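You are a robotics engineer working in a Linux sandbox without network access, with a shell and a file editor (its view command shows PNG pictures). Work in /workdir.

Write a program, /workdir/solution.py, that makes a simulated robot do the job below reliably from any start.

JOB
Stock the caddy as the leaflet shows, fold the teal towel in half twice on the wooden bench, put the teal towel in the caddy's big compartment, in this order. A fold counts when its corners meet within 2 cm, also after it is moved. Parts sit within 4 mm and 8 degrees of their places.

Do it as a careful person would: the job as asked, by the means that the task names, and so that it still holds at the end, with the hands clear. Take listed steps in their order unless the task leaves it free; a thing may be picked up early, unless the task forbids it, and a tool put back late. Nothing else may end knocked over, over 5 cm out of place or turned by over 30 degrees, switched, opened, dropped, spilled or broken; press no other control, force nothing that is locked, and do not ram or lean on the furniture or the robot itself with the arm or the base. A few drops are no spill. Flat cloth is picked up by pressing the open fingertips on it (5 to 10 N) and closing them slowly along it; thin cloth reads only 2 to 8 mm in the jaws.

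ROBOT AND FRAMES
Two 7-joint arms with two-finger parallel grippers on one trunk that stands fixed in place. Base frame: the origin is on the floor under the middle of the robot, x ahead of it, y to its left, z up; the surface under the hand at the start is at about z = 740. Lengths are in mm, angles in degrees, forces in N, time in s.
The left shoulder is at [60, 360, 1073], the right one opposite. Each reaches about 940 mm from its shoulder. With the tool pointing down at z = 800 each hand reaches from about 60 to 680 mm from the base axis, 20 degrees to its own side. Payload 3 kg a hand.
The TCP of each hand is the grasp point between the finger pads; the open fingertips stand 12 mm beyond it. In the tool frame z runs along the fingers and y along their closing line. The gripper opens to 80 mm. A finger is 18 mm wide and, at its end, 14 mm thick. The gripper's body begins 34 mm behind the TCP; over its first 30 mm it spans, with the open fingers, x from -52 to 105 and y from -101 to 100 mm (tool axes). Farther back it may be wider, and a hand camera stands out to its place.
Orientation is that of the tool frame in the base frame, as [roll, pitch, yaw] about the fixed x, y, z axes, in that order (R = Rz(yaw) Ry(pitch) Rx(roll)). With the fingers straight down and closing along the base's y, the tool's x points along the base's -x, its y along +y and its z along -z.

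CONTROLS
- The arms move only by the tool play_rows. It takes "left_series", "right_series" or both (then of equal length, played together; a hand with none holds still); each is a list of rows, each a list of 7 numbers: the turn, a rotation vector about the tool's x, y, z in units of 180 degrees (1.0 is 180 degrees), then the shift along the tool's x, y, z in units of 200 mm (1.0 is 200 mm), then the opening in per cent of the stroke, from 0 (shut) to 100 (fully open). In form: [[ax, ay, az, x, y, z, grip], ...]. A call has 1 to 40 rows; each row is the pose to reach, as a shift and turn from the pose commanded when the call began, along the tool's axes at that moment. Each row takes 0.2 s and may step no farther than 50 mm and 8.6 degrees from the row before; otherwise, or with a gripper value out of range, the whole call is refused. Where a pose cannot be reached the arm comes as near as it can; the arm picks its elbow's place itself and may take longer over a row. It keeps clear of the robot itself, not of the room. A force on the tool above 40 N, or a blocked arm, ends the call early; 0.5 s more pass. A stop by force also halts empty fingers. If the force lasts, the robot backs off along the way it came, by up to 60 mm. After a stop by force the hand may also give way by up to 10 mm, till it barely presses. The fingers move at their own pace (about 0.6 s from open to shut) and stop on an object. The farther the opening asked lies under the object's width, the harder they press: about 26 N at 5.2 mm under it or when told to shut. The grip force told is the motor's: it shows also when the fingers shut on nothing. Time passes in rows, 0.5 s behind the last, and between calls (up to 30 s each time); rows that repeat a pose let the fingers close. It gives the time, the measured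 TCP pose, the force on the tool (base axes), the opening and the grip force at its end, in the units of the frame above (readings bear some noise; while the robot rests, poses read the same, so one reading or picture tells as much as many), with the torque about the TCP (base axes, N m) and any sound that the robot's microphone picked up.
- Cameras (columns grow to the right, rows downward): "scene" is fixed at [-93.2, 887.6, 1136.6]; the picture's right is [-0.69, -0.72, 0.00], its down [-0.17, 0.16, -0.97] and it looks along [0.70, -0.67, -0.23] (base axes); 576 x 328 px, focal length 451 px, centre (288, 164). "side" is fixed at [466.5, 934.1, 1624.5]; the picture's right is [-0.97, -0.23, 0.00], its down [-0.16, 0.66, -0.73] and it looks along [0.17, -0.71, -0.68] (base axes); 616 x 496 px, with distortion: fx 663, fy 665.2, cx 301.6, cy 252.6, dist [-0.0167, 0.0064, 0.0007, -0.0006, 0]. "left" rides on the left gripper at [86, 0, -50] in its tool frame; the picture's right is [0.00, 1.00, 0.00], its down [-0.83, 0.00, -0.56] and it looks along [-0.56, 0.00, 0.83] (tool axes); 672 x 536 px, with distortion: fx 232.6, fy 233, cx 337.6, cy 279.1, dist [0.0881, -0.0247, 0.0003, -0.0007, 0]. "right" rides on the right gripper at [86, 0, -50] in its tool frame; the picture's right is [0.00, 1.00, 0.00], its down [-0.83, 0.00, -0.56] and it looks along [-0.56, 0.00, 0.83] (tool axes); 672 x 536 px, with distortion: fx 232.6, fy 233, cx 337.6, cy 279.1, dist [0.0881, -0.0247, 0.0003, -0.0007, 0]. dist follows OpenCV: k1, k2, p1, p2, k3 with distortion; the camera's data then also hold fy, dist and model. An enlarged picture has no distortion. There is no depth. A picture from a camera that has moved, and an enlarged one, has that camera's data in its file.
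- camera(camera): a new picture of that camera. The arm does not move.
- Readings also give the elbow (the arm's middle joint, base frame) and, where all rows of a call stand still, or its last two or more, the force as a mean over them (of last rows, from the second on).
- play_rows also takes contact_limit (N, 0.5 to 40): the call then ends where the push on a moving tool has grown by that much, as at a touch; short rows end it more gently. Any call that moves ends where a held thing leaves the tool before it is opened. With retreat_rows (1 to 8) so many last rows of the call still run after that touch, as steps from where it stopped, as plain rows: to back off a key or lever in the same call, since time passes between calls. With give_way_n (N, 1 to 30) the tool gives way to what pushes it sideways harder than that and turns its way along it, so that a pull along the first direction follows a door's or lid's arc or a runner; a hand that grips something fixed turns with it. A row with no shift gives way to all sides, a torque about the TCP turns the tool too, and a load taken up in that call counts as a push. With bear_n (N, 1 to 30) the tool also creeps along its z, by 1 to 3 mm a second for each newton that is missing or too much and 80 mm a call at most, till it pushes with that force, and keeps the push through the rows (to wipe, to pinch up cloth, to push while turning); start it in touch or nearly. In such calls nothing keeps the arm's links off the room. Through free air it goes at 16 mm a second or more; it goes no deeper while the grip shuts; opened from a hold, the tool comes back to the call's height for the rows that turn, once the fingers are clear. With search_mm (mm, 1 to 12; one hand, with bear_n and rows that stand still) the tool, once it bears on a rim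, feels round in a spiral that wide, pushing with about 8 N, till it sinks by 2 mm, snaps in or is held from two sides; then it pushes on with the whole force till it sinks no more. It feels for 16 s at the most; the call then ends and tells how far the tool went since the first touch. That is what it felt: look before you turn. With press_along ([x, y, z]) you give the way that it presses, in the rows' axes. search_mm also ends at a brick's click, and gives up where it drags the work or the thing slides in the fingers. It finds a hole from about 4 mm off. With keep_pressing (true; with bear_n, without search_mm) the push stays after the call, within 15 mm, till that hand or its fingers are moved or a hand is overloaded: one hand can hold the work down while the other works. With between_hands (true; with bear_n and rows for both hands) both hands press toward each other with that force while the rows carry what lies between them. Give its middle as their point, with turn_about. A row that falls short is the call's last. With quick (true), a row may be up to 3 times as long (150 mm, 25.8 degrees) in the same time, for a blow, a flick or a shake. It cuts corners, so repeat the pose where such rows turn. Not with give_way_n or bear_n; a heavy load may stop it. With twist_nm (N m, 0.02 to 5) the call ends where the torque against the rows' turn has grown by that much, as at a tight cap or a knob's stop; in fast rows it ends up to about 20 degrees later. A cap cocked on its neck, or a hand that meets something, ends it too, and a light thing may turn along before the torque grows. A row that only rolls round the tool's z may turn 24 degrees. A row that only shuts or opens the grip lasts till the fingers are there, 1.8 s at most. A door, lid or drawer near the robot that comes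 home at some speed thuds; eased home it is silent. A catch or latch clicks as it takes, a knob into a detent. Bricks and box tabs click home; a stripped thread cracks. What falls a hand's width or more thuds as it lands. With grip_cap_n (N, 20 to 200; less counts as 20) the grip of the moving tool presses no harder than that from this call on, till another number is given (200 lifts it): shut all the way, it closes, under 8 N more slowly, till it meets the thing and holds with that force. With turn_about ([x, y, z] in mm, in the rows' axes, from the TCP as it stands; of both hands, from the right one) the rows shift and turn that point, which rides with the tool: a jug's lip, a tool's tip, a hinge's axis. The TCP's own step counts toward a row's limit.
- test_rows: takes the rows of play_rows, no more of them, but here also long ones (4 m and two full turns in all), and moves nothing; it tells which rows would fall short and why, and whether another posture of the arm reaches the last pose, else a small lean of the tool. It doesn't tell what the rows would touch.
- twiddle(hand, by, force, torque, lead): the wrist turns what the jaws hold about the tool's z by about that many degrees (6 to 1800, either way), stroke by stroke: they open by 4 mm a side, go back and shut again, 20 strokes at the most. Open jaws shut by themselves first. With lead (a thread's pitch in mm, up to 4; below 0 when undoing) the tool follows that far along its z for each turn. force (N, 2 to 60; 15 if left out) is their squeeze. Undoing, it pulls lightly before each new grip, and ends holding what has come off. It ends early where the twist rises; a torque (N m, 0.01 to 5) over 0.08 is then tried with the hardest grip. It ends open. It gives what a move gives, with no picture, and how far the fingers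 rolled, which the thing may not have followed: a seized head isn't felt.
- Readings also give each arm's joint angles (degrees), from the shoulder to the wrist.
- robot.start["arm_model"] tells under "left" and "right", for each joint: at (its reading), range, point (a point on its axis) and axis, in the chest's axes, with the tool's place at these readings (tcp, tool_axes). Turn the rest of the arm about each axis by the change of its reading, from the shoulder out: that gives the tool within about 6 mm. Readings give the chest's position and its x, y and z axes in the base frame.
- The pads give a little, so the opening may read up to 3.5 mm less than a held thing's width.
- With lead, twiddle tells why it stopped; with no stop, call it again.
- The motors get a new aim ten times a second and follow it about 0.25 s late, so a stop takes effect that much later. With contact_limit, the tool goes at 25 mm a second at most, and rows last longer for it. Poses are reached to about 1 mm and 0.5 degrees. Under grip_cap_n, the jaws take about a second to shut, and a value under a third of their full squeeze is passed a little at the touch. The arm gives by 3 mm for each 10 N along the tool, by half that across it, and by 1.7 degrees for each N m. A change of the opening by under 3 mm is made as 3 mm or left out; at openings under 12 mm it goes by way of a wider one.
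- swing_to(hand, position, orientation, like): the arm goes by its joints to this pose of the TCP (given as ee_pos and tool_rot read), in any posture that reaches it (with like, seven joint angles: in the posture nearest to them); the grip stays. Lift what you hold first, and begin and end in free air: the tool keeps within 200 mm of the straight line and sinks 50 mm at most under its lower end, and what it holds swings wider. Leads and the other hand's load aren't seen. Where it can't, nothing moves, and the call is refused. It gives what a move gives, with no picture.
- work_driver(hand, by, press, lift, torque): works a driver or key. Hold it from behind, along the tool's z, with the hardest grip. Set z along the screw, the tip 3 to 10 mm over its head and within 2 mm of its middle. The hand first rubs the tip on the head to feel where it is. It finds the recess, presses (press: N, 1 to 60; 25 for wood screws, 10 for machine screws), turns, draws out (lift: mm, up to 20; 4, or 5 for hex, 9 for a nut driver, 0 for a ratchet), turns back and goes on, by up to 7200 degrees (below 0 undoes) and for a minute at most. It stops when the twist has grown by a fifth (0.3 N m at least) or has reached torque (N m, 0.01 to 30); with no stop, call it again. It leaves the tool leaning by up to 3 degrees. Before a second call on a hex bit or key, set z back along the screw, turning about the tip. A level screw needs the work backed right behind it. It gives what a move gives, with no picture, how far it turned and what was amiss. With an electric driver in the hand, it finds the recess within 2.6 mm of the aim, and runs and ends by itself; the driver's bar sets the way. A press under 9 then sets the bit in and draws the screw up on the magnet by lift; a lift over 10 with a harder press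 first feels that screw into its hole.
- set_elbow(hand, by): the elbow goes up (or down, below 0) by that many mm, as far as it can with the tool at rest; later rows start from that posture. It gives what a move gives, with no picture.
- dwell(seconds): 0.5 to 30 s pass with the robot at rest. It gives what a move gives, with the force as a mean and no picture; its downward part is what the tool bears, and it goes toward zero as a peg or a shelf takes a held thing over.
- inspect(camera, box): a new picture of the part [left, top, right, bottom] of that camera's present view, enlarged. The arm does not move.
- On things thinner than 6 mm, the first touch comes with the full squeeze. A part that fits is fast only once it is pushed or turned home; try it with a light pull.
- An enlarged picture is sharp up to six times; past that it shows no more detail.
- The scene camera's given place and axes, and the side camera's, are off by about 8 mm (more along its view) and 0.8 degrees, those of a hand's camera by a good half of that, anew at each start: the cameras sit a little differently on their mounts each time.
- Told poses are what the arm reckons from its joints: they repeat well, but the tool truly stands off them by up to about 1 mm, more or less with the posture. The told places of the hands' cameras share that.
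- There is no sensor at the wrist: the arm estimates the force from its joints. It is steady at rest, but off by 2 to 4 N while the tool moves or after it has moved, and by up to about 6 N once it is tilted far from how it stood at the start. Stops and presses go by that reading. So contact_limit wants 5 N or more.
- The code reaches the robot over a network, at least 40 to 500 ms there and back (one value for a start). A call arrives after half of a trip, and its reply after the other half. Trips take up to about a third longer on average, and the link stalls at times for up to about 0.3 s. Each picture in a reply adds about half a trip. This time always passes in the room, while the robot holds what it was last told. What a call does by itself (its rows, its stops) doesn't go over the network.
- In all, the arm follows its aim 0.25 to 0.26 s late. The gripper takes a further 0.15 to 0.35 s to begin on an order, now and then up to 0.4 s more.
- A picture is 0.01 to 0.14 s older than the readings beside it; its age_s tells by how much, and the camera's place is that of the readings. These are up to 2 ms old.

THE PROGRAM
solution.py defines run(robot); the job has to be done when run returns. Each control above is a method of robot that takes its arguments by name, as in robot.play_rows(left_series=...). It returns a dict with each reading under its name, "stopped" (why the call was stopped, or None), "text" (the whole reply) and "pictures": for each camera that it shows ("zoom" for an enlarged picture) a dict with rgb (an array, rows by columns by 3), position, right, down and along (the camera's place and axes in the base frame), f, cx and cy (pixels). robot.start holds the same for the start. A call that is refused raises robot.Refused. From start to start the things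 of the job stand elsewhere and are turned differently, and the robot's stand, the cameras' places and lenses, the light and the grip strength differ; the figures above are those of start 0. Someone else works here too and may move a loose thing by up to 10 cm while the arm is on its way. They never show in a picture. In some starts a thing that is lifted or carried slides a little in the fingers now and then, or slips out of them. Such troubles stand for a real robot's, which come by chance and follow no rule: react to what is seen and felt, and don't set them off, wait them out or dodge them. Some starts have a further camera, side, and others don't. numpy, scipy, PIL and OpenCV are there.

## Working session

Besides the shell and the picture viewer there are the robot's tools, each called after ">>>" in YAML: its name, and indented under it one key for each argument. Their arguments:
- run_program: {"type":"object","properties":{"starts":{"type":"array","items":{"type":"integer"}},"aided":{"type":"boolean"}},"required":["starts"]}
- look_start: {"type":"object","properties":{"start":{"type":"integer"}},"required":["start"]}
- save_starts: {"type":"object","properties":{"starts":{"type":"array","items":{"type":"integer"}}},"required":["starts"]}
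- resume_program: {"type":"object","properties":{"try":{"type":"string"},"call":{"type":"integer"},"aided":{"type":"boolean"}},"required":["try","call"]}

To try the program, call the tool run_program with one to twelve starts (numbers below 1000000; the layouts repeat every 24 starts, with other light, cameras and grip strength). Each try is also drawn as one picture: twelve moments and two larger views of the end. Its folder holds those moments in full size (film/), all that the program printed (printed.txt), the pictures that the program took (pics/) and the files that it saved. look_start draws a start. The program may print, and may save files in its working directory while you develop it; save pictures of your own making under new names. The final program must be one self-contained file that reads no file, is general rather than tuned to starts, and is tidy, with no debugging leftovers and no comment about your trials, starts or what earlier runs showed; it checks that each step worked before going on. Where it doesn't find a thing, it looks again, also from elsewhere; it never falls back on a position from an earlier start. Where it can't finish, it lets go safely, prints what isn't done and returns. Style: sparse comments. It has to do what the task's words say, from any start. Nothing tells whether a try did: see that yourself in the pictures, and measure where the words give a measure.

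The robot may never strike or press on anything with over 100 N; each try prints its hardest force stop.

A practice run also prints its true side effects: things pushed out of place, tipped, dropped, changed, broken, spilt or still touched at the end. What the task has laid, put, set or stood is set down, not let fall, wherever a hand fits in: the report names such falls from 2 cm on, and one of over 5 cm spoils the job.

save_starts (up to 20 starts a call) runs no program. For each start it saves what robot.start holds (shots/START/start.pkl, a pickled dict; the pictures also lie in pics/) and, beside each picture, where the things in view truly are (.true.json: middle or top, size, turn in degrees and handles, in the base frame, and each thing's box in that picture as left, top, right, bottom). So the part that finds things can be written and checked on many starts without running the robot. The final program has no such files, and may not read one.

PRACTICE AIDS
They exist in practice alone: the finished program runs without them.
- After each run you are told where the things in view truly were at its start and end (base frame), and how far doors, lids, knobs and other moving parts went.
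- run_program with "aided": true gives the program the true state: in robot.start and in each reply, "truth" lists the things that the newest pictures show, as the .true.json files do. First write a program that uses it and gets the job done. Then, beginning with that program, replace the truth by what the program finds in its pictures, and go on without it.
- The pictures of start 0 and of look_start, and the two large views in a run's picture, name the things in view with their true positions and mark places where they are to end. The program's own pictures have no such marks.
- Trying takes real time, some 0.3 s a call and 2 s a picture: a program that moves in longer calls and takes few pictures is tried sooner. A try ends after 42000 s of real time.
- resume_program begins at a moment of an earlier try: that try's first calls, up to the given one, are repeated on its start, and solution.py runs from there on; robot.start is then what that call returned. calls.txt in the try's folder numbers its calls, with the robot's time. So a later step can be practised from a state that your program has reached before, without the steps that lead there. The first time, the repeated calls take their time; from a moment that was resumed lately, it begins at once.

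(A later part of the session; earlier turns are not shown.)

>>> run_program:
  starts: [1,3,7,12,15,19]
  aided: true

```text
start 1: the program ran to its end; ended at 136 s after 86 calls; force stops 0; side effects: none; picture: runs/049_start1/film.png
truly, at the start (base frame, mm): grey caddy middle [780.0, 45.0, 762.0], turned -123.0 degrees; green brush middle [702.0, 375.0, 758.0], turned -90.0 degrees; red brush middle [702.0, 335.0, 758.0], turned -90.0 degrees; yellow brush middle [702.0, 295.0, 758.0], turned -90.0 degrees; orange bottle middle [876.0, 518.0, 801.0], turned 46.0 degrees; blue bottle middle [908.0, 301.0, 805.0], turned -90.0 degrees; purple jar middle [834.0, 299.0, 768.0], turned -90.0 degrees; pink jar middle [834.0, 371.0, 768.0], turned -90.0 degrees; teal towel middle [733.0, -300.0, 762.0], its own corners [[749.0, -280.0, 741.0], [816.0, -365.0, 744.0], [764.0, -330.0, 788.0], [599.0, -251.0, 741.0]], 29% lying open; wooden bench top [980.0, 100.0, 740.0], turned -90.0 degrees; caddy's big compartment top [776.0, 89.0, 744.0], turned -123.0 degrees
truly, at the end (base frame, mm): grey caddy middle [780.0, 45.0, 762.0], turned -123.0 degrees; green brush middle [702.0, 375.0, 758.0], turned -90.0 degrees; red brush middle [702.0, 335.0, 758.0], turned -90.0 degrees; yellow brush middle [702.0, 295.0, 758.0], turned -90.0 degrees; orange bottle middle [876.0, 518.0, 801.0], turned 46.0 degrees; blue bottle middle [908.0, 301.0, 805.0], turned -90.0 degrees; purple jar middle [834.0, 299.0, 768.0], turned -90.0 degrees; pink jar middle [834.0, 371.0, 768.0], turned -90.0 degrees; teal towel middle [693.0, -482.0, 742.0], its own corners [[598.0, -517.0, 754.0], [730.0, -556.0, 629.0], [625.0, -528.0, 747.0], [760.0, -363.0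, 741.0]], 31% lying open; wooden bench top [980.0, 100.0, 740.0], turned -90.0 degrees; caddy's big compartment top [776.0, 89.0, 744.0], turned -123.0 degrees
FAILED the folded towel does not slide into place

start 3: the program ran to its end; ended at 187 s after 125 calls; force stops 0; side effects: none; picture: runs/049_start3/film.png
truly, at the start (base frame, mm): grey caddy middle [744.0, 43.0, 762.0], turned 105.0 degrees; green brush middle [652.0, 375.0, 758.0], turned -90.0 degrees; red brush middle [652.0, 335.0, 758.0], turned -90.0 degrees; yellow brush middle [652.0, 295.0, 758.0], turned -90.0 degrees; orange bottle middle [860.0, 420.0, 801.0], turned -21.0 degrees; blue bottle middle [846.0, 293.0, 805.0], turned 167.0 degrees; purple jar middle [784.0, 299.0, 768.0], turned -90.0 degrees; pink jar middle [784.0, 371.0, 768.0], turned -90.0 degrees; teal towel middle [671.0, -364.0, 758.0], its own corners [[691.0, -338.0, 741.0], [737.0, -435.0, 741.0], [688.0, -403.0, 791.0], [577.0, -264.0, 741.0]], 29% lying open; wooden bench top [930.0, 100.0, 740.0], turned -90.0 degrees; caddy's big compartment top [780.0, 16.0, 744.0], turned 105.0 degrees; white drying tray middle [730.0, 334.0, 749.0], turned -90.0 degrees
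truly, at the end (base frame, mm): grey caddy middle [744.0, 43.0, 762.0], turned 105.0 degrees; green brush middle [652.0, 375.0, 758.0], turned -90.0 degrees; red brush middle [652.0, 335.0, 758.0], turned -90.0 degrees; yellow brush middle [652.0, 295.0, 758.0], turned -90.0 degrees; orange bottle middle [860.0, 420.0, 801.0], turned -21.0 degrees; blue bottle middle [846.0, 293.0, 805.0], turned 167.0 degrees; purple jar middle [784.0, 299.0, 768.0], turned -90.0 degrees; pink jar middle [784.0, 371.0, 768.0], turned -90.0 degrees; teal towel middle [593.0, -304.0, 752.0], its own corners [[505.0, -296.0, 746.0], [663.0, -381.0, 741.0], [495.0, -357.0, 728.0], [558.0, -322.0, 753.0]], 25% lying open; wooden bench top [930.0, 100.0, 740.0], turned -90.0 degrees; caddy's big compartment top [780.0, 16.0, 744.0], turned 105.0 degrees
FAILED the folded towel does not slide into place

start 7: the program ran to its end; ended at 261 s after 146 calls; force stops 0; side effects: none; picture: runs/049_start7/film.png
truly, at the start (base frame, mm): grey caddy middle [733.0, 38.0, 762.0], turned 27.0 degrees; green brush middle [652.0, 375.0, 758.0], turned -90.0 degrees; red brush middle [652.0, 335.0, 758.0], turned -90.0 degrees; yellow brush middle [652.0, 295.0, 758.0], turned -90.0 degrees; orange bottle middle [858.0, 369.0, 805.0], turned -90.0 degrees; blue bottle middle [843.0, 291.0, 805.0], turned 85.0 degrees; purple jar middle [784.0, 299.0, 768.0], turned -90.0 degrees; pink jar middle [784.0, 371.0, 768.0], turned -90.0 degrees; teal towel middle [748.0, -288.0, 762.0], its own corners [[769.0, -292.0, 741.0], [812.0, -361.0, 741.0], [767.0, -331.0, 794.0], [670.0, -170.0, 741.0]], 31% lying open; wooden bench top [930.0, 100.0, 740.0], turned -90.0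 degrees; caddy's big compartment top [714.0, -2.0, 744.0], turned 27.0 degrees; white drying tray middle [730.0, 335.0, 749.0], turned -90.0 degrees
truly, at the end (base frame, mm): grey caddy middle [733.0, 38.0, 762.0], turned 27.0 degrees; green brush middle [652.0, 375.0, 758.0], turned -90.0 degrees; red brush middle [652.0, 335.0, 758.0], turned -90.0 degrees; yellow brush middle [652.0, 295.0, 758.0], turned -90.0 degrees; orange bottle middle [858.0, 369.0, 805.0], turned -90.0 degrees; blue bottle middle [843.0, 291.0, 805.0], turned 85.0 degrees; purple jar middle [784.0, 299.0, 768.0], turned -90.0 degrees; pink jar middle [784.0, 371.0, 768.0], turned -90.0 degrees; teal towel middle [718.0, -13.0, 761.0], its own corners [[775.0, 60.0, 745.0], [629.0, 10.0, 770.0], [672.0, 55.0, 754.0], [748.0, -45.0, 745.0]], 21% lying open; wooden bench top [930.0, 100.0, 740.0], turned -90.0 degrees; caddy's big compartment top [714.0, -2.0, 744.0], turned 27.0 degrees; white drying tray middle [730.0, 335.0, 749.0], turned -90.0 degrees; caddy leaflet middle [1044.0, 26.0, 873.0], turned -89.0 degrees

start 12: the program ran to its end; ended at 158 s after 100 calls; force stops 0; side effects: none; picture: runs/049_start12/film.png
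truly, at the start (base frame, mm): grey caddy middle [728.0, 109.0, 762.0], turned -178.0 degrees; green brush middle [652.0, 425.0, 758.0], turned -90.0 degrees; red brush middle [652.0, 385.0, 758.0], turned -90.0 degrees; yellow brush middle [652.0, 345.0, 758.0], turned -90.0 degrees; orange bottle middle [881.0, 508.0, 801.0], turned 46.0 degrees; blue bottle middle [858.0, 351.0, 805.0], turned -90.0 degrees; purple jar middle [784.0, 349.0, 768.0], turned -90.0 degrees; pink jar middle [784.0, 421.0, 768.0], turned -90.0 degrees; teal towel middle [719.0, -330.0, 763.0], its own corners [[733.0, -319.0, 741.0], [799.0, -386.0, 741.0], [743.0, -368.0, 787.0], [608.0, -233.0, 741.0]], 31% lying open; wooden bench top [930.0, 150.0, 740.0], turned -90.0 degrees; caddy's big compartment top [762.0, 138.0, 744.0], turned -178.0 degrees; white drying tray middle [730.0, 385.0, 749.0], turned -90.0 degrees
truly, at the end (base frame, mm): grey caddy middle [728.0, 109.0, 762.0], turned -178.0 degrees; green brush middle [652.0, 425.0, 758.0], turned -90.0 degrees; red brush middle [652.0, 385.0, 758.0], turned -90.0 degrees; yellow brush middle [652.0, 345.0, 758.0], turned -90.0 degrees; orange bottle middle [881.0, 508.0, 801.0], turned 46.0 degrees; blue bottle middle [858.0, 351.0, 805.0], turned -90.0 degrees; purple jar middle [784.0, 349.0, 768.0], turned -90.0 degrees; pink jar middle [784.0, 421.0, 768.0], turned -90.0 degrees; teal towel middle [745.0, 158.0, 755.0], its own corners [[811.0, 168.0, 745.0], [813.0, 221.0, 747.0], [823.0, 218.0, 746.0], [818.0, 219.0, 745.0]], 25% lying open; wooden bench top [930.0, 150.0, 740.0], turned -90.0 degrees; caddy's big compartment top [762.0, 138.0, 744.0], turned -178.0 degrees; white drying tray middle [730.0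, 385.0, 749.0], turned -90.0 degrees; caddy leaflet middle [1033.0, 139.0, 873.0], turned -97.0 degrees

start 15: the program ran to its end; ended at 211 s after 127 calls; force stops 0; side effects: none; picture: runs/049_start15/film.png
truly, at the start (base frame, mm): grey caddy middle [738.0, -65.0, 762.0], turned 142.0 degrees; green brush middle [652.0, 275.0, 758.0], turned -90.0 degrees; red brush middle [652.0, 235.0, 758.0], turned -90.0 degrees; yellow brush middle [652.0, 195.0, 758.0], turned -90.0 degrees; orange bottle middle [932.0, 357.0, 801.0], turned -46.0 degrees; blue bottle middle [858.0, 201.0, 805.0], turned -90.0 degrees; purple jar middle [784.0, 199.0, 768.0], turned -90.0 degrees; pink jar middle [784.0, 271.0, 768.0], turned -90.0 degrees; teal towel middle [680.0, -484.0, 761.0], its own corners [[697.0, -478.0, 742.0], [758.0, -555.0, 741.0], [713.0, -519.0, 796.0], [566.0, -396.0, 741.0]], 30% lying open; wooden bench top [930.0, 0.0, 740.0], turned -90.0 degrees; caddy's big compartment top [782.0, -65.0, 744.0], turned 142.0 degrees
truly, at the end (base frame, mm): grey caddy middle [738.0, -65.0, 762.0], turned 142.0 degrees; green brush middle [652.0, 275.0, 758.0], turned -90.0 degrees; red brush middle [652.0, 235.0, 758.0], turned -90.0 degrees; yellow brush middle [652.0, 195.0, 758.0], turned -90.0 degrees; orange bottle middle [932.0, 357.0, 801.0], turned -46.0 degrees; blue bottle middle [858.0, 201.0, 805.0], turned -90.0 degrees; purple jar middle [784.0, 199.0, 768.0], turned -90.0 degrees; pink jar middle [784.0, 271.0, 768.0], turned -90.0 degrees; teal towel middle [767.0, -62.0, 752.0], its own corners [[733.0, 27.0, 745.0], [730.0, 23.0, 755.0], [732.0, 28.0, 752.0], [736.0, 31.0, 751.0]], 26% lying open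; wooden bench top [930.0, 0.0, 740.0], turned -90.0 degrees; caddy's big compartment top [782.0, -65.0, 744.0], turned 142.0 degrees; white drying tray middle [730.0, 235.0, 749.0], turned -90.0 degrees; caddy leaflet middle [1070.0, 0.0, 873.0], turned -94.0 degrees

start 19: the program ran to its end; ended at 217 s after 117 calls; force stops 0; side effects: none; picture: runs/049_start19/film.png
truly, at the start (base frame, mm): grey caddy middle [731.0, 67.0, 762.0], turned -169.0 degrees; green brush middle [652.0, 375.0, 758.0], turned -90.0 degrees; red brush middle [652.0, 335.0, 758.0], turned -90.0 degrees; yellow brush middle [652.0, 295.0, 758.0], turned -90.0 degrees; orange bottle middle [858.0, 369.0, 805.0], turned -90.0 degrees; blue bottle middle [861.0, 312.0, 805.0], turned -123.0 degrees; purple jar middle [784.0, 299.0, 768.0], turned -90.0 degrees; pink jar middle [784.0, 371.0, 768.0], turned -90.0 degrees; teal towel middle [672.0, -261.0, 761.0], its own corners [[682.0, -240.0, 741.0], [732.0, -328.0, 741.0], [714.0, -281.0, 787.0], [559.0, -172.0, 741.0]], 28% lying open; wooden bench top [930.0, 100.0, 740.0], turned -90.0 degrees; caddy's big compartment top [760.0, 101.0, 744.0], turned -169.0 degrees
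truly, at the end (base frame, mm): grey caddy middle [731.0, 67.0, 762.0], turned -169.0 degrees; green brush middle [652.0, 375.0, 758.0], turned -90.0 degrees; red brush middle [652.0, 335.0, 758.0], turned -90.0 degrees; yellow brush middle [652.0, 295.0, 758.0], turned -90.0 degrees; orange bottle middle [858.0, 369.0, 805.0], turned -90.0 degrees; blue bottle middle [861.0, 312.0, 805.0], turned -123.0 degrees; purple jar middle [784.0, 299.0, 768.0], turned -90.0 degrees; pink jar middle [784.0, 371.0, 768.0], turned -90.0 degrees; teal towel middle [756.0, 44.0, 767.0], its own corners [[686.0, -96.0, 744.0], [752.0, 104.0, 745.0], [736.0, 201.0, 760.0], [722.0, -33.0, 796.0]], 34% lying open; wooden bench top [930.0, 100.0, 740.0], turned -90.0 degrees; caddy's big compartment top [760.0, 101.0, 744.0], turned -169.0 degrees; white drying tray middle [730.0, 335.0, 749.0], turned -90.0 degrees; caddy leaflet middle [1045.0, 128.0, 873.0], turned -81.0 degrees
```

```bash
cd /workdir && for s in 1 3 7; do echo "== $s"; awk '/SPREAD/{f=1} f' runs/049_start$s/log.txt | cut -c1-210; done
```

```text
== 1
 30  55.3 SPREAD
 31  58.8 swing right [-12,-1,-8,146,77,31,-3] None
 32  63.8 swing left [103,51,-56,104,104,19,59] None
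 35  69.2 held [0,1.9] [0.6,-1.8,-2.1] [-1.4,1.1,4.9]
 37  72.8   TRUTH right [[-29,1,721],[-38,27,1008],[-51,8,757],[93,204,743]] top 1008.0 open 0.29
 39  75.0   TRUTH right [[-23,-3,737],[47,26,1008],[2,-7,763],[93,204,743]] top 1008.0 open 0.27
 41  77.8   TRUTH right [[-19,-4,732],[161,26,885],[10,-4,742],[93,204,743]] top 885.0 open 0.33
 42  79.3 [71.1,76.1,-51.4,61.4,91,31.8,79.7] [-6,31,-6,112,70,30,13]
 43  79.3   TRUTH left [[-18,-5,731],[140,25,858],[10,-3,743],[93,204,743]] top 858.0 open 0.32
 44  79.3   TRUTH right [[-18,-5,731],[140,25,858],[10,-3,743],[93,204,743]] top 858.0 open 0.32
 44  79.3 hem [[16,163],[-8,-8]]
 46  83.0   TRUTH left [[-21,-1,730],[33,27,764],[6,2,743],[91,204,743]] top 801.0 open 0.29
 50  92.2 swing left [8,-32,-36,147,-21,61,-14] None
 50  92.2 FOLD1
 52  96.3   TRUTH right [[-26,-3,727],[35,12,754],[-4,3,745],[92,202,743]] top 799.0 open 0.29
 52  96.3 box [42.5,95.1] 13.6 [166,177] 80.7 way [93.4,-28]
 57 102.3   TRUTH right [[-25,-3,727],[42,1,745],[-4,3,745],[92,202,743]] top 791.0 open 0.3
 57 102.3 drag 9.8 [13.6,0] [[42,95,14],[116,64,0]] z 755.6 True
 61 107.6   TRUTH right [[23,-13,753],[94,-23,742],[50,-14,749],[169,167,741]] top 796.0 open 0.32
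 61 107.6 box [99.2,56.9] 11.0 [178,193] 80.5 way [34.2,1.6]
 66 113.2   TRUTH right [[24,-14,753],[97,-29,753],[50,-14,748],[169,167,741]] top 795.0 open 0.32
 66 113.2 drag 9.9 [11,0] [[98,65,11],[116,65,0]] z 757.3 True
 70 118.0   TRUTH right [[27,-10,753],[169,-60,679],[53,-12,747],[175,165,741]] top 796.0 open 0.34
 70 118.0 box [105,48] 8.8 [174,211] 76.2 way [26.2,0.8]
 75 123.7   TRUTH right [[27,-9,754],[161,-43,663],[53,-12,749],[175,164,741]] top 794.0 open 0.33
 75 123.7 drag 9.9 [8.8,0] [[102,65,9],[116,65,0]] z 754.6 True
 79 128.5   TRUTH right [[28,2,754],[173,-41,644],[54,-8,747],[190,158,741]] top 796.0 open 0.33
 79 128.5 box [109,60] 3.4 [173,184] 81.4 way [11.2,0.9]
 84 134.1   TRUTH right [[27,2,754],[152,-42,641],[53,-7,747],[190,157,741]] top 792.0 open 0.32
 84 134.1 drag 10.0 [3.4,0] [[109,64,3],[116,65,0]] z 755.4 True
 86 136.3 FAILED the folded towel does not slide into place
== 3
 30  53.3 SPREAD
 31  56.6 swing right [-12,-8,-10,154,76,31,-5] None
 32  60.9 swing left [110,48,-57,110,108,16,57] None
 35  66.1 held [11.9,0] [-1.8,0.1,4.1] [2.3,-2.1,-1.2]
 37  69.8   TRUTH right [[-73,335,739],[112,191,741],[-54,331,743],[-42,322,1010]] top 1010.0 open 0.29
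 39  71.8   TRUTH right [[-7,320,746],[112,191,741],[20,350,745],[41,324,1007]] top 1008.0 open 0.23
 41  74.6   TRUTH right [[-2,350,750],[110,191,741],[5,347,743],[157,324,885]] top 889.0 open 0.35
 42  76.1 [77.9,67.9,-47.3,75.1,93.3,27.1,72.3] [-2,25,-10,122,77,30,6]
 43  76.1   TRUTH left [[-1,350,749],[110,191,741],[5,347,744],[136,324,857]] top 858.0 open 0.35
 44  76.1   TRUTH right [[-1,350,749],[110,191,741],[5,347,744],[136,324,857]] top 859.0 open 0.35
 46  79.5   TRUTH left [[-4,358,740],[110,191,741],[-3,348,700],[32,323,765]] top 787.0 open 0.34
 50  89.2 swing left [8,-32,-36,147,-21,61,-14] None
 50  89.2 FOLD1
 52  93.3   TRUTH right [[-4,358,744],[110,191,741],[-3,345,697],[22,320,755]] top 787.0 open 0.34
 52  93.3 box [52,279] -14.6 [149,221] 80.5 way [35,-189]
 57  99.4   TRUTH right [[-4,359,740],[109,191,741],[2,342,695],[27,322,759]] top 790.0 open 0.33
 57  99.4 drag 9.8 [-14.6,0] [[52,279,-15],[115,86,0]] z 754.4 True
 61 106.2   TRUTH right [[42,155,741],[188,13,741],[-5,135,740],[76,121,757]] top 789.0 open 0.38
 61 106.2 box [92.1,90.2] -5.6 [196,211] 73.9 way [12.7,2.1]
 66 111.8   TRUTH right [[41,154,741],[187,13,741],[-5,135,740],[75,115,745]] top 792.0 open 0.38
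 66 111.8 drag 9.9 [-5.6,0] [[92,85,-6],[116,87,0]] z 755.2 True
 70 116.5   TRUTH right [[60,151,741],[213,20,741],[15,128,741],[93,116,749]] top 790.0 open 0.38
 70 116.5 box [114,89] -3.7 [196,210] 75.2 way [-6.2,3.1]
 75 122.1   TRUTH right [[59,151,741],[213,20,741],[15,126,741],[96,113,746]] top 790.0 open 0.38
 75 122.1 drag 10.0 [-3.7,0] [[114,84,-4],[114,87,0]] z 754.6 True
 79 126.5   TRUTH right [[56,153,741],[217,29,741],[11,122,741],[93,116,753]] top 790.0 open 0.38
 79 126.5 box [114,92] 0.3 [195,214] 74.5 way [1.8,-1.3]
 83 134.5 held [2.4] [3.2,-0.8,2.3]
 86 140.0   TRUTH right [[58,149,741],[164,83,775],[24,90,741],[96,124,749]] top 787.0 open 0.19
 89 145.2 FOLD2
 91 146.7   TRUTH right [[60,160,741],[161,54,753],[19,93,741],[91,123,747]] top 791.0 open 0.22
 91 146.7 box [127,131] -15.2 [174,132] 79.6 way [-61,117]
 96 152.1   TRUTH right [[64,163,741],[140,43,748],[24,95,741],[93,131,747]] top 788.0 open 0.22
 96 152.1 drag 9.8 [-15.2,0] [[127,131,-15],[63,226,0]] z 754.7 True
100 157.8   TRUTH right [[-10,246,741],[104,142,743],[-20,167,723],[29,215,751]] top 789.0 open 0.23
100 157.8 box [61,226] -3.4 [167,151] 74.1 way [5.6,3.8]
105 163.4   TRUTH right [[-7,248,742],[87,134,741],[-27,175,724],[27,216,746]] top 785.0 open 0.23
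105 163.4 drag 10.0 [-3.4,0] [[58,226,-3],[64,226,0]] z 755.2 True
109 168.2   TRUTH right [[-7,249,741],[108,131,741],[-25,176,721],[31,214,749]] top 786.0 open 0.24
109 168.2 box [62,224] -5.5 [172,161] 71.4 way [3.1,9.6]
114 173.9   TRUTH right [[-10,250,753],[109,129,741],[-31,181,721],[32,214,751]] top 786.0 open 0.24
114 173.9 drag 9.9 [-5.5,0] [[61,224,-5],[64,226,0]] z 755.4 True
118 178.3   TRUTH right [[-12,249,746],[119,135,741],[-30,185,720],[33,214,754]] top 786.0 open 0.25
118 178.3 box [62,236] -15.3 [180,158] 71.5 way [2,13]
123 184.2   TRUTH right [[-13,252,750],[121,132,741],[-35,186,726],[34,214,748]] top 786.0 open 0.26
123 184.2 drag 9.8 [-15.3,0] [[64,235,-15],[63,226,0]] z 755.3 True
125 186.9 FAILED the folded towel does not slide into place
== 7
 59 114.4 SPREAD
 60 117.8 swing right [-4,-9,-16,154,75,29,-4] None
 61 122.1 swing left [110,47,-57,111,108,16,56] None
 64 127.1 held [0,2] [-2.5,1.1,-0.7] [-0.7,0.2,1.8]
 66 130.7   TRUTH right [[-42,41,1016],[-6,40,763],[71,191,741],[26,133,757]] top 1016.0 open 0.16
 68 132.7   TRUTH right [[43,41,1013],[27,47,755],[71,193,741],[73,111,741]] top 1013.0 open 0.19
 70 135.5   TRUTH right [[157,41,891],[19,37,741],[71,193,741],[73,105,741]] top 891.0 open 0.32
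 71 136.9 [78.2,67.1,-47.2,76.5,94.6,26.9,70.8] [-2,25,-10,122,79,29,5]
 72 136.9   TRUTH left [[136,42,864],[19,37,741],[71,194,741],[73,105,741]] top 864.0 open 0.31
 73 136.9   TRUTH right [[136,42,864],[19,37,741],[71,194,741],[73,105,741]] top 864.0 open 0.31
 73 136.9 hem [[13,195],[2,10]]
 75 140.5   TRUTH left [[33,41,772],[19,37,741],[71,193,741],[72,105,741]] top 772.0 open 0.29
 79 150.4 swing left [8,-32,-37,147,-21,61,-13] None
 79 150.4 FOLD1
 81 154.5   TRUTH right [[5,48,755],[-4,23,710],[71,187,741],[60,100,741]] top 778.0 open 0.29
 81 154.5 box [35.4,97.4] 24.9 [147,195] 76.7 way [121,-15]
 86 160.7   TRUTH right [[8,49,761],[-4,24,710],[70,187,742],[61,100,741]] top 775.0 open 0.29
 86 160.7 drag 9.7 [24.9,0] [[35,97,25],[116,73,0]] z 755.9 True
 90 166.2   TRUTH right [[69,41,759],[14,21,741],[160,162,741],[139,66,741]] top 779.0 open 0.33
 90 166.2 box [117,86] -14.8 [186,194] 75.7 way [-26.2,-9.1]
 95 171.8   TRUTH right [[68,43,753],[14,20,741],[160,162,741],[139,66,741]] top 779.0 open 0.33
 95 171.8 drag 9.8 [-14.8,0] [[116,86,-15],[114,73,0]] z 756.1 True
 99 176.7   TRUTH right [[79,19,754],[33,-12,733],[142,159,741],[143,60,741]] top 779.0 open 0.34
 99 176.7 box [119,75] -2.7 [187,192] 75.7 way [-8.2,-0.8]
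104 182.3   TRUTH right [[82,19,755],[33,-12,734],[141,159,741],[143,61,741]] top 779.0 open 0.33
104 182.3 drag 10.0 [-2.7,0] [[119,74,-3],[114,73,0]] z 755.6 True
108 188.3   TRUTH right [[78,17,755],[35,-11,728],[135,160,741],[141,61,741]] top 778.0 open 0.33
108 188.3 box [115,75] -0.0 [186,194] 75.1 way [0.1,-1.4]
112 195.9 held [3] [-0.5,1.5,9.1]
115 202.0   TRUTH right [[116,142,743],[50,181,764],[131,156,741],[129,82,763]] top 792.0 open 0.23
118 208.2 FOLD2
120 209.6   TRUTH right [[116,142,744],[43,180,759],[131,156,741],[131,82,763]] top 794.0 open 0.24
120 209.6 box [114,113] -5.8 [209,112] 86.9 way [-33,123]
125 217.1   TRUTH right [[116,142,743],[44,175,764],[131,156,741],[135,87,761]] top 770.0 open 0.24
125 217.1 drag 9.1 [84.2,0] [[114,113,84],[80,226,90]] z 755.7 True
129 225.0   TRUTH right [[80,255,744],[2,284,763],[93,270,741],[104,202,762]] top 784.0 open 0.24
129 225.0 box [80,231] 0.6 [214,114] 82.3 way [-1.9,-7.5]
129 225.0 option left 0.0 13.4 [10,9,8.5,7.5]
129 225.0 option left -0.3 12.8 [7.5,7.2,2.9,2.7]
129 225.0 option left -0.6 10.3 [7.1,6.6,5.6,4.4]
129 225.0 option right 0.0 -0.5 [10,10,9,9]
129 225.0 option right 0.3 4.2 [10,9,8.5,7.5]
129 225.0 option right 0.6 12.9 [9,8.1,7.5,7.5]
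131 234.2 swing left [76.7,42.2,-19.9,85.3,-27.5,40.8,-7.7] None
132 234.2 stow left 0.0 10.0 [662,-30,779] 27.0
135 240.3 held [4.5] [0.7,1.3,8.3]
137 242.6   TRUTH left [[64,290,741],[40,280,906],[34,277,803],[72,205,776]] top 919.0 open 0.15
139 249.6   TRUTH left [[256,584,745],[215,577,912],[229,583,810],[225,475,745]] top 917.0 open 0.13
141 253.7   TRUTH left [[255,580,745],[124,534,781],[141,567,768],[228,475,745]] top 799.0 open 0.2
144 258.9 AWAY
146 261.0   TRUTH left [[255,580,745],[109,530,770],[152,575,754],[228,475,745]] top 797.0 open 0.21
146 261.0 GAPS [64,104,108,126,133,156]
```

```bash
cd /workdir && for s in 12 15 19; do echo "== $s"; awk '/SPREAD/{f=1} f' runs/049_start$s/log.txt | cut -c1-210; done; cat mont.py
```

```text
== 12
 30  47.7 SPREAD
 31  50.8 swing right [-6,-11,-8,157,82,27,-4] None
 32  55.0 swing left [111,42,-59,117,114,16,46] None
 35  59.5 held [2.3,2.7] [1.6,0.5,0.9] [-11.4,1.4,8.4]
 37  63.1   TRUTH right [[-32,323,738],[-37,30,732],[-30,28,996],[-32,314,997]] top 1014.0 open 0.12
 39  64.7   TRUTH right [[28,320,741],[22,26,741],[51,28,997],[52,314,995]] top 1012.0 open 0.15
 41  67.2   TRUTH right [[30,320,741],[30,25,741],[171,28,876],[171,315,875]] top 889.0 open 0.56
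 42  68.2 [78.7,62.7,-46.7,84,99.5,26.8,61.5] [0,24,-7,123,81,26,6]
 43  68.2   TRUTH left [[30,320,741],[30,25,741],[146,28,846],[148,315,846]] top 862.0 open 0.56
 44  68.2   TRUTH right [[30,320,741],[30,25,741],[146,28,846],[148,314,846]] top 861.0 open 0.56
 44  68.2 hem [[29,321],[31,24]]
 46  71.0   TRUTH left [[30,320,741],[26,26,741],[56,27,753],[57,313,752]] top 768.0 open 0.53
 50  80.5 swing left [8,-32,-37,147,-21,61,-13] None
 50  80.5 FOLD1
 52  84.5   TRUTH right [[30,320,741],[26,26,741],[43,24,746],[35,317,744]] top 762.0 open 0.53
 52  84.5 box [99,173] -0.8 [147,299] 97.8 way [13.9,-47.6]
 57  89.1   TRUTH right [[30,320,741],[26,26,741],[41,24,745],[35,317,744]] top 760.0 open 0.53
 57  89.1 drag 10.0 [-0.8,0] [[99,173,-1],[115,125,0]] z 752.1 True
 61  93.2   TRUTH right [[43,273,741],[44,-20,735],[56,-24,738],[48,270,744]] top 757.0 open 0.5
 61  93.2 box [114,125] 0.8 [149,300] 96.3 way [3,0.1]
 65  99.3 held [14.8] [-1.2,1.1,3.5]
 68 104.8   TRUTH right [[43,274,741],[48,252,779],[42,254,784],[39,273,741]] top 784.0 open 0.26
 71 109.1 FOLD2
 73 110.8   TRUTH right [[43,274,741],[37,269,747],[38,280,747],[38,273,742]] top 760.0 open 0.28
 73 110.8 box [113,207] 1.7 [152,153] 97.9 way [-61.5,15.5]
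 78 115.5   TRUTH right [[43,274,741],[36,269,746],[38,280,747],[38,273,742]] top 759.0 open 0.28
 78 115.5 drag 10.0 [1.7,0] [[113,207,2],[51,225,0]] z 755.1 True
 82 120.0   TRUTH right [[-12,295,729],[-25,289,739],[-23,300,740],[-15,294,728]] top 758.0 open 0.28
 82 120.0 box [51,225] -1.4 [153,154] 95.5 way [-0.1,2]
 82 120.0 option left 0.0 13.2 [10,9,9,8.5]
 82 120.0 option left -0.3 12.9 [7.5,7.1,7.1,6.6]
 82 120.0 option left -0.6 3.6 [7.1,6.2,5.6,3.8]
 82 120.0 option right 0.0 3.3 [-3.1,-6.5]
 82 120.0 option right 0.3 0.1 [5.8,3.5,0.7,-0.5]
 82 120.0 option right 0.6 12.8 [4.8,3.8,2.8,-0.6]
 84 127.4 swing left [76.9,35,-21.2,97.5,-32.2,35.7,-4.8] None
 85 127.4 stow left 0.0 10.0 [760,197,779] -88.0
 88 132.7 held [11] [-2.5,-0.4,-0.2]
 90 134.9   TRUTH left [[-43,259,744],[6,278,912],[8,294,900],[11,289,886]] top 922.0 open 0.15
 93 144.0   TRUTH left [[278,637,745],[281,601,901],[300,595,890],[295,588,876]] top 917.0 open 0.16
 95 147.7   TRUTH left [[291,638,745],[276,690,775],[297,685,762],[291,678,748]] top 792.0 open 0.23
 98 152.2 AWAY
100 157.9   TRUTH left [[291,638,745],[293,691,747],[303,688,746],[298,689,745]] top 774.0 open 0.25
100 157.9 GAPS [5,6,10,51,51,53]
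== 15
 39  68.2 SPREAD
 40  71.8 swing right [-15,-3,-18,148,68,37,-6] None
 41  76.7 swing left [107,55,-55,99,94,16,76] None
 44  82.3 held [2.4,2.4] [-2,-2.9,1] [0.8,3.7,1.7]
 46  86.0   TRUTH right [[-29,351,735],[-30,60,735],[-33,62,999],[-39,341,1014]] top 1014.0 open 0.09
 48  89.0   TRUTH right [[33,354,741],[35,59,741],[52,62,998],[43,340,1012]] top 1012.0 open 0.12
 50  92.1   TRUTH right [[33,352,745],[34,58,745],[170,61,878],[159,339,890]] top 890.0 open 0.5
 51  94.6 [74.7,78.3,-50.4,56.4,82.4,28.5,92.1] [-8,28,-13,117,73,36,4]
 52  94.6   TRUTH left [[33,352,745],[35,58,745],[147,63,848],[137,340,861]] top 861.0 open 0.52
 53  94.6   TRUTH right [[33,352,745],[35,58,745],[147,63,848],[137,340,861]] top 862.0 open 0.52
 53  94.6 hem [[34,351],[34,55]]
 55  98.3   TRUTH left [[32,351,746],[30,59,745],[59,60,754],[53,338,770]] top 770.0 open 0.5
 59 108.9 swing left [8,-31,-36,147,-20,61,-14] None
 59 108.9 FOLD1
 61 113.0   TRUTH right [[32,352,743],[30,58,742],[51,60,743],[35,345,757]] top 761.0 open 0.5
 61 113.0 box [104,208] 0.0 [147,301] 97.6 way [11.5,-81.2]
 66 119.0   TRUTH right [[32,352,743],[30,58,742],[51,60,743],[35,345,757]] top 761.0 open 0.5
 66 119.0 drag 10.0 [0,0] [[104,208,0],[115,126,0]] z 753.2 True
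 70 124.6   TRUTH right [[42,275,743],[42,-18,736],[57,-18,741],[45,268,757]] top 759.0 open 0.49
 70 124.6 box [115,129] 1.0 [148,301] 97.0 way [2.3,-2.2]
 74 132.7 held [2.6] [-1.6,0.8,5.1]
 77 138.9   TRUTH right [[42,276,741],[41,262,767],[35,265,769],[44,277,753]] top 773.0 open 0.27
 80 144.4 FOLD2
 82 146.2   TRUTH right [[42,276,741],[35,270,751],[34,274,751],[42,279,750]] top 757.0 open 0.28
 82 146.2 box [112,206] 1.8 [153,150] 98.0 way [-59.8,46.8]
 87 152.1   TRUTH right [[42,276,741],[35,269,751],[34,274,751],[42,279,750]] top 756.0 open 0.28
 87 152.1 drag 10.0 [1.8,0] [[112,206,2],[52,256,0]] z 755.4 True
 91 157.6   TRUTH right [[-15,328,734],[-23,322,740],[-24,326,737],[-18,331,741]] top 757.0 open 0.28
 91 157.6 box [52,255] -0.9 [153,153] 95.7 way [0.7,1.1]
 91 157.6 option left 0.0 -99.0 [6.2,5.7,4.8,4.8]
 91 157.6 option left -0.3 13.1 [5.8,1.9,1.2,0.2]
 91 157.6 option left -0.6 10.6 [-0.6,-2,-2.5,-4.8]
 91 157.6 option right 0.0 -4.2 [7.5,7.5,6.2,5.6]
 91 157.6 option right 0.3 11.4 [6.2,5.2,4.8,4.6]
 91 157.6 option right 0.6 13.0 [7.5,3.7,3.4,2.8]
 92 163.1 swing right [-3,-7,-13,155,80,42,-5] None
 93 163.1 test right hand would fall short: row 10, 11, 12, 13, 14, 15, 16, 17, 18, 19 (row 10: joint 5, 6 at its end (1 is at the shou
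 94 163.1 test right hand would fall short: row 8, 9, 10, 11, 12, 13, 14, 15, 16, 17, 18, 19, 20, 21, 22 (row 8: joint 5, 6 at its end 
 95 163.1 test right hand would fall short: row 8, 9, 10, 11, 12, 13, 14, 15, 16, 17, 18, 19, 20, 21, 22 (row 8: joint 5, 6 at its end 
 96 163.1 test right hand would fall short: row 9, 10, 11, 12, 13, 14, 15, 16, 17, 18, 19 (row 9: joint 5, 6 at its end (1 is at the sh
 97 163.1 test right hand would fall short: row 9, 10, 11, 12, 13, 14, 15, 16, 17, 18, 19, 20, 21 (row 9: joint 5, 6 at its end (1 is a
 98 163.1 test right hand would fall short: row 8, 9, 10, 11, 12, 13, 14, 15, 16, 17, 18, 19, 20, 21, 22 (row 8: joint 5, 6 at its end 
 99 163.1 test right hand would fall short: row 8, 9, 10, 11, 12, 13, 14, 15, 16, 17, 18, 19, 20, 21, 22 (row 8: joint 5, 6 at its end 
100 163.1 test right hand would fall short: row 8, 9, 10, 11, 12, 13, 14, 15, 16, 17, 18, 19 (row 8: joint 5, 6 at its end (1 is at the
101 168.2 swing right [-29,-26,-2,148,-1,58,-30] None
102 171.3 swing right [0,-12,-2,158,93,21,-5] None
103 171.3 test right hand would fall short: row 8, 9, 10, 11, 12, 13, 14, 15, 16, 17, 18 (row 8: joint 7 at its end (1 is at the should
104 171.3 test right hand would fall short: row 8, 9, 10, 11, 12, 13, 14, 15, 16, 17, 18 (row 8: joint 7 at its end (1 is at the should
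105 171.3 test right hand would fall short: row 8, 9, 10, 11, 12, 13, 14, 15, 16, 17 (row 8: joint 7 at its end (1 is at the shoulder);
106 171.3 test right hand would fall short: row 9, 10, 11, 12, 13, 14, 15, 16, 17, 18, 19, 20, 21, 22 (row 9: joint 7 at its end (1 is 
107 171.3 test right hand would fall short: row 9, 10, 11, 12, 13, 14, 15, 16, 17, 18, 19, 20, 21, 22 (row 9: joint 7 at its end (1 is 
108 171.3 test right hand would fall short: row 8, 9, 10, 11, 12, 13, 14, 15, 16, 17 (row 8: joint 7 at its end (1 is at the shoulder);
109 171.3 test right hand would fall short: row 9, 10, 11, 12, 13, 14, 15, 16, 17, 18, 19, 20, 21, 22 (row 9: joint 7 at its end (1 is 
110 171.3 test right hand would fall short: row 8, 9, 10, 11, 12, 13, 14, 15, 16, 17 (row 8: joint 7 at its end (1 is at the shoulder);
111 176.8 swing right [-28,-25,-2,148,-1,58,-30] None
112 180.7 swing left [66.2,43.4,-9.7,86.1,-37.2,19,-3.1] None
113 180.7 stow left -0.3 5.8 [736,-36,796] -26.0
116 186.9 held [17.5] [-0.8,-1.3,0.5]
118 189.3   TRUTH left [[3,318,894],[14,321,920],[12,325,917],[11,324,913]] top 922.0 open 0.12
120 196.9   TRUTH left [[298,599,891],[304,598,916],[303,601,914],[305,601,909]] top 921.0 open 0.12
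122 200.7   TRUTH left [[219,636,785],[230,635,804],[230,639,804],[231,639,798]] top 804.0 open 0.23
125 206.2 AWAY
127 210.0   TRUTH left [[213,647,745],[210,643,755],[212,648,752],[216,651,751]] top 764.0 open 0.26
127 210.0 GAPS [5,6,7,8,11,11]
== 19
 30  55.8 SPREAD
 31  59.2 swing right [-12,-8,-11,153,74,32,-5] None
 32  64.3 swing left [110,49,-56,109,106,16,59] None
 35  69.5 held [1.4,0] [-4.4,1,-0.2] [-1.3,1.5,-3]
 37  73.2   TRUTH right [[-10,319,736],[133,150,741],[-52,299,725],[-36,312,1003]] top 1003.0 open 0.34
 39  75.4   TRUTH right [[-9,318,738],[133,150,741],[-1,310,728],[49,311,1002]] top 1002.0 open 0.29
 41  78.3   TRUTH right [[-9,314,739],[133,150,741],[-1,296,687],[168,312,881]] top 881.0 open 0.35
 42  79.9 [78.5,69.9,-48.8,73,92.5,27.5,75.5] [-2,25,-11,121,78,31,4]
 43  79.9   TRUTH left [[-9,315,739],[133,150,741],[2,295,686],[144,312,851]] top 851.0 open 0.36
 44  79.9   TRUTH right [[-9,315,739],[133,150,741],[2,295,686],[144,312,852]] top 852.0 open 0.36
 44  79.9 hem [[10,342],[34,134]]
 46  83.7   TRUTH left [[-20,321,741],[134,153,741],[5,276,668],[43,312,760]] top 797.0 open 0.33
 50  94.2 swing left [8,-32,-37,147,-21,61,-13] None
 50  94.2 FOLD1
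 52  98.5   TRUTH right [[-25,328,733],[134,154,741],[7,265,657],[61,318,752]] top 790.0 open 0.34
 52  98.5 box [57,240] -2.3 [158,216] 80.0 way [54,-156]
 57 104.6   TRUTH right [[-25,327,736],[128,153,741],[7,264,657],[65,321,754]] top 785.0 open 0.34
 57 104.6 drag 10.0 [-2.3,0] [[57,240,-2],[115,83,0]] z 754.4 True
 61 111.2   TRUTH right [[31,172,741],[187,-2,741],[-20,115,708],[124,167,753]] top 787.0 open 0.4
 61 111.2 box [90,84.4] -5.4 [205,221] 74.2 way [14.6,-1.9]
 66 117.3   TRUTH right [[31,171,741],[187,-2,741],[-21,115,708],[127,168,750]] top 786.0 open 0.4
 66 117.3 drag 9.9 [-5.4,0] [[90,87,-5],[116,84,0]] z 753.6 True
 70 122.9   TRUTH right [[50,165,741],[219,4,741],[-16,101,731],[147,172,745]] top 785.0 open 0.41
 70 122.9 box [104,83] -1.6 [227,221] 70.1 way [7.6,-0.9]
 74 130.7 held [3.1] [-1.1,2.8,8.4]
 77 136.5   TRUTH right [[50,169,741],[204,123,804],[-19,100,746],[145,176,741]] top 804.0 open 0.23
 80 143.0 FOLD2
 82 144.3   TRUTH right [[52,198,741],[214,114,783],[-18,98,752],[203,204,741]] top 799.0 open 0.27
 82 144.3 box [112,148] -5.4 [242,134] 69.6 way [-14.7,88.4]
 87 152.3   TRUTH right [[50,196,741],[204,124,778],[-16,109,742],[247,188,741]] top 778.0 open 0.27
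 87 152.3 drag 9.1 [84.6,0] [[112,148,85],[97,226,90]] z 756.5 True
 91 159.6   TRUTH right [[29,263,741],[202,208,775],[-27,171,749],[231,274,741]] top 777.0 open 0.27
 91 159.6 box [103,224] 0.5 [255,129] 67.6 way [-12.8,0.2]
 96 167.8   TRUTH right [[29,263,741],[195,217,772],[-27,169,748],[224,273,741]] top 774.0 open 0.26
 96 167.8 drag 9.0 [-89.5,0] [[110,224,90],[96,225,90]] z 755.9 True
100 174.5   TRUTH right [[15,265,741],[192,208,770],[-42,171,744],[217,273,741]] top 776.0 open 0.27
100 174.5 box [89,224] -0.0 [255,130] 67.9 way [1.3,1.3]
100 174.5 option left 0.0 13.3 [10,9,9,8.5]
100 174.5 option left -0.3 12.5 [8.1,7.5,7.1,7.1]
100 174.5 option left -0.6 11.5 [7.1,6.2,5.6,3.8]
100 174.5 option right 0.0 -0.9 [4.8,3.5,2.3,1.9]
100 174.5 option right 0.3 4.7 [6.2,5.5,5.2,4.8]
100 174.5 option right 0.6 12.9 [9,7.5,6.6,5.1]
102 184.0 swing left [76.3,43.1,-19.4,83.6,-27.5,41.9,-7.4] None
103 184.0 stow left 0.0 10.0 [749,159,779] -79.0
106 189.9 held [1.6] [-2.1,1.2,4.2]
108 192.2   TRUTH left [[5,283,741],[167,205,780],[-18,247,890],[195,271,741]] top 904.0 open 0.22
110 200.9   TRUTH left [[165,425,744],[235,622,745],[244,640,897],[200,479,797]] top 903.0 open 0.29
112 205.1   TRUTH left [[166,424,744],[232,624,745],[217,722,761],[202,487,795]] top 802.0 open 0.34
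115 210.6 AWAY
117 216.2   TRUTH left [[166,424,744],[232,624,745],[216,721,760],[202,487,796]] top 802.0 open 0.34
117 216.2 GAPS [89,99,149,211,237,302]
import cv2,numpy as np,sys,glob,os
# mont.py out cols width files...
out,cols,w=sys.argv[1],int(sys.argv[2]),int(sys.argv[3])
fs=sys.argv[4:]
ims=[]
h=None
for f in fs:
    im=cv2.imread(f)
    if h is None: h=int(w*im.shape[0]/im.shape[1])
    s=min(w/im.shape[1],h/im.shape[0])
    im=cv2.resize(im,None,fx=s,fy=s,interpolation=cv2.INTER_AREA if s<1 else cv2.INTER_CUBIC)[:h,:w]
    c=np.zeros((h,w,3),np.uint8); c[:im.shape[0],:im.shape[1]]=im
    cv2.putText(c,os.path.basename(f)[:-4],(4,16),0,0.55,(0,0,255),2); ims.append(c)
while len(ims)%cols: ims.append(np.zeros_like(ims[0]))
cv2.imwrite(out,np.vstack([np.hstack(ims[i:i+cols]) for i in range(0,len(ims),cols)]))
```

```bash
cd /workdir && for s in 1 3 7 12 15 19; do echo "== $s"; grep -B7 SPREAD runs/049_start$s/log.txt | cut -c1-190; done; ls runs/049_start1/pics runs/049_start1/film | head -60
```

```text
== 1
 17  30.9 drag 9.7 [-23.4,0] [[142,200,-23],[180,286,-90]] z 751.5 True
 21  44.8   TRUTH right [[340,27,741],[49,24,741],[43,320,741],[336,318,743]] top 746.0 open 1.0
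 21  44.8 towel [191,174] -0.1 area 98.5 filled 99.5 creases 0 [-43.4,-43.1] True
 26  50.2   TRUTH right [[340,27,741],[49,25,741],[43,320,741],[336,318,743]] top 746.0 open 1.0
 26  50.2 drag 10.0 [0,0] [[141,174,0],[75,174,0]] z 751.4 True
 30  55.3   TRUTH right [[280,30,741],[-13,24,739],[-14,322,727],[274,318,743]] top 746.0 open 1.0
 30  55.3 towel [129,176] 0.6 area 98.5 filled 99.5 creases 0 [19.9,16.7] True
 30  55.3 SPREAD
== 3
 17  31.6 drag 8.1 [-35.9,12] [[319,86,144],[264,180,180]] z 753.2 True
 21  43.0   TRUTH right [[289,326,741],[296,34,741],[0,31,741],[-4,319,741]] top 746.0 open 1.0
 21  43.0 towel [147,177] 1.6 area 98.4 filled 97.4 creases 0 [4,-4.1] True
 26  48.7   TRUTH right [[289,326,741],[296,34,741],[1,31,741],[-4,319,741]] top 747.0 open 1.0
 26  48.7 drag 10.0 [0,0] [[98,175,0],[75,175,-2]] z 751.4 True
 30  53.3   TRUTH right [[272,322,741],[275,32,741],[-16,31,728],[-17,324,733]] top 747.0 open 0.99
 30  53.3 towel [127,179] 0.2 area 95.9 filled 98.8 creases 0 [21.1,20.3] True
 30  53.3 SPREAD
== 7
 46  99.2 drag 10.0 [0,0] [[107,181,0],[75,181,1]] z 753.2 True
 50 104.0   TRUTH right [[2,36,741],[8,332,741],[303,326,741],[293,35,741]] top 746.0 open 1.0
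 50 104.0 towel [152,181] -1.4 area 98.2 filled 98.2 creases 0 [-8.2,-1] True
 55 109.6   TRUTH right [[2,36,741],[8,332,741],[303,326,741],[293,35,741]] top 746.0 open 1.0
 55 109.6 drag 10.0 [-0,0] [[102,182,0],[75,182,1]] z 751.7 True
 59 114.4   TRUTH right [[-20,35,734],[-12,331,726],[276,329,741],[270,38,741]] top 746.0 open 0.99
 59 114.4 towel [127,184] 0.5 area 95.4 filled 98.5 creases 0 [22,19.2] True
 59 114.4 SPREAD
== 12
 17  28.4 drag 8.1 [-32,12] [[328,99,148],[264,180,180]] z 753.1 True
 21  39.1   TRUTH right [[290,315,744],[286,22,741],[-8,29,741],[-2,319,741]] top 746.0 open 1.0
 21  39.1 towel [144,170] -1.5 area 98.9 filled 98.5 creases 0 [-0.6,7.3] True
 26  43.7   TRUTH right [[290,315,744],[286,22,741],[-7,29,741],[-1,319,741]] top 746.0 open 1.0
 26  43.7 drag 10.0 [0,0] [[94,172,0],[75,172,2]] z 751.6 True
 30  47.7   TRUTH right [[269,319,744],[275,28,741],[-16,25,729],[-19,319,733]] top 744.0 open 0.99
 30  47.7 towel [126,175] 0.3 area 96.2 filled 99.6 creases 1 [22,20.2] True
 30  47.7 SPREAD
== 15
 26  51.8 drag 10.0 [-0,0] [[126,204,0],[75,204,0]] z 754.6 True
 30  57.0   TRUTH right [[312,348,741],[310,56,741],[14,62,741],[21,353,741]] top 746.0 open 1.0
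 30  57.0 towel [166,205] -0.5 area 98.3 filled 100.0 creases 0 [-19.5,-16.7] True
 35  63.0   TRUTH right [[312,348,741],[310,56,741],[14,62,741],[22,353,741]] top 746.0 open 1.0
 35  63.0 drag 10.0 [0,0] [[116,206,0],[75,206,1]] z 751.2 True
 39  68.2   TRUTH right [[272,350,741],[274,58,741],[-18,59,728],[-17,352,734]] top 745.0 open 0.98
 39  68.2 towel [127,206] 0.1 area 96.1 filled 99.9 creases 1 [20.7,20] True
 39  68.2 SPREAD
== 19
 17  33.2 drag 9.5 [-42.3,0] [[298,90,138],[264,180,180]] z 751.1 True
 21  44.7   TRUTH right [[288,327,741],[308,36,741],[15,18,741],[-6,307,741]] top 749.0 open 0.99
 21  44.7 towel [155,170] 3.8 area 98.3 filled 97.1 creases 1 [1.9,-17.6] True
 26  50.6   TRUTH right [[288,327,741],[308,36,741],[15,18,741],[-6,307,741]] top 749.0 open 0.99
 26  50.6 drag 10.0 [0,0] [[105,167,0],[75,167,-4]] z 751.1 True
 30  55.8   TRUTH right [[269,316,741],[277,28,741],[-15,21,730],[-21,315,729]] top 750.0 open 0.98
 30  55.8 towel [127,172] 1.9 area 96.3 filled 98.6 creases 3 [25.2,15.6] True
 30  55.8 SPREAD
runs/049_start1/film:
00_0s.png
01_11s.png
02_25s.png
03_39s.png
04_50s.png
05_64s.png
06_75s.png
07_88s.png
08_102s.png
09_115s.png
10_128s.png
11_136s.png

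runs/049_start1/pics:
000_left.json
000_left.png
000_right.json
000_right.png
000_scene.json
000_scene.png
000_side.json
000_side.png
003_right.json
003_right.png
010_right.json
010_right.png
016_right.json
016_right.png
022_right.json
022_right.png
028_right.json
028_right.png
034_right.json
034_right.png
039_right.json
039_right.png
048_right.json
048_right.png
051_right.json
051_right.png
053_right.json
053_right.png
055_left.json
055_left.png
056_right.json
056_right.png
059_left.json
059_left.png
067_right.json
067_right.png
073_right.json
073_right.png
077_right.json
077_right.png
083_right.json
083_right.png
088_right.json
088_right.png
094_right.json
```

```bash
cd /workdir && for s in $(ls -d runs/048_*); do echo "== $s"; grep -B3 -A2 SPREAD $s/log.txt | cut -c1-190; grep held $s/log.txt; done; diff src_046/ src/ | grep -c .
```

```text
== runs/048_start1
 44  80.7 drag 10.0 [0,0] [[94,180,0],[83,180,0]] z 751.3 True
 48  85.3   TRUTH right [[280,36,741],[-15,32,737],[-14,328,735],[279,324,743]] top 746.0 open 1.0
 48  85.3 towel [134,179] -0.3 area 99.8 filled 100.0 creases 0 [[-14,330],[-17,30]]
 48  85.3 SPREAD
 49  88.7 swing right [-11,-0,-8,146,77,30,-3] None
 50  93.7 swing left [108,58,-64,106,109,26,61] None
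 53  98.6 held 1.9 1.9 [97,85,-56,82,138,18,48] [-12,31,-6,132,119,38,-47]
== runs/048_start12
 98 136.6 drag 10.0 [0,0] [[80,182,0],[69,182,-1]] z 751.7 True
102 140.4   TRUTH right [[-19,36,722],[-19,331,723],[267,329,741],[265,40,741]] top 747.0 open 0.95
102 140.4 towel [121,182] -0.8 area 93.5 filled 98.7 creases 4 [[-13,332],[-12,34]]
102 140.4 SPREAD
103 143.3 swing right [-1,-10,-11,156,83,25,-5] None
104 147.5 swing left [110,41,-58,118,117,16,42] None
107 151.9 held 2.3 2.3 [104,76,-54,99,152,21,28] [2,26,-14,143,129,42,-51]
== runs/048_start15
 35  64.2 drag 10.0 [0,0] [[100,179,0],[77,179,1]] z 753.3 True
 39  69.4   TRUTH right [[281,325,741],[282,33,742],[-13,29,740],[-12,323,739]] top 745.0 open 1.0
 39  69.4 towel [136,179] 0.8 area 99.6 filled 100.0 creases 0 [[-13,323],[-12,27]]
 39  69.4 SPREAD
 40  73.3 swing right [-19,1,-17,144,66,40,-7] None
 41  78.5 swing left [104,58,-53,93,88,16,84] None
 44  84.3 held 2.2 1.9 [90.6,85.5,-43.2,63.8,98,1.8,80.5] [-21,32,-12,133,104,45,-45]
== runs/048_start19
 71 118.5 drag 10.0 [0,0] [[110,179,0],[77,179,-0]] z 751.5 True
 75 123.6   TRUTH right [[279,35,741],[-15,33,734],[-15,328,732],[276,324,741]] top 746.0 open 1.0
 75 123.6 towel [132,180] 0.4 area 98.8 filled 99.2 creases 0 [[-14,328],[-13,31]]
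 75 123.6 SPREAD
 76 127.7 swing right [-11,-8,-11,154,76,31,-6] None
 77 132.8 swing left [109,47,-56,110,108,15,55] None
 80 138.6 held 2.5 2.5 [102,80,-53,88,143,16,40] [-7,28,-12,140,120,43,-50]
== runs/048_start3
 26  48.9 drag 10.0 [0,0] [[102,163,0],[78,163,-6]] z 751.4 True
 30  53.6   TRUTH right [[272,318,741],[281,27,741],[-13,17,739],[-18,309,733]] top 746.0 open 1.0
 30  53.6 towel [129,170] 1.9 area 96.8 filled 98.4 creases 0 [[-17,310],[-15,16]]
 30  53.6 SPREAD
 31  57.5 swing right [-3,-7,-21,152,74,31,-5] None
 32  61.7 swing left [108,49,-55,108,105,15,60] None
 35  67.6 held 2.0 2.0 [101,81,-53,84,140,14,44] [-3,29,-18,139,119,45,-49]
== runs/048_start7
 46  95.9 drag 10.0 [0,0] [[106,179,0],[78,179,-0]] z 752.0 True
 50 100.6   TRUTH right [[-15,331,739],[278,328,741],[278,36,741],[-16,37,734]] top 747.0 open 1.0
 50 100.6 towel [132,180] -1.0 area 98.3 filled 99.0 creases 0 [[-17,332],[-15,34]]
 50 100.6 SPREAD
 51 104.0 swing right [0,-8,-22,154,76,29,-5] None
 52 108.4 swing left [109,47,-56,111,109,16,55] None
 55 112.7 held 2.2 2.5 [102,79,-53,88,144,16,38] [0,29,-19,140,122,46,-49]
85
```

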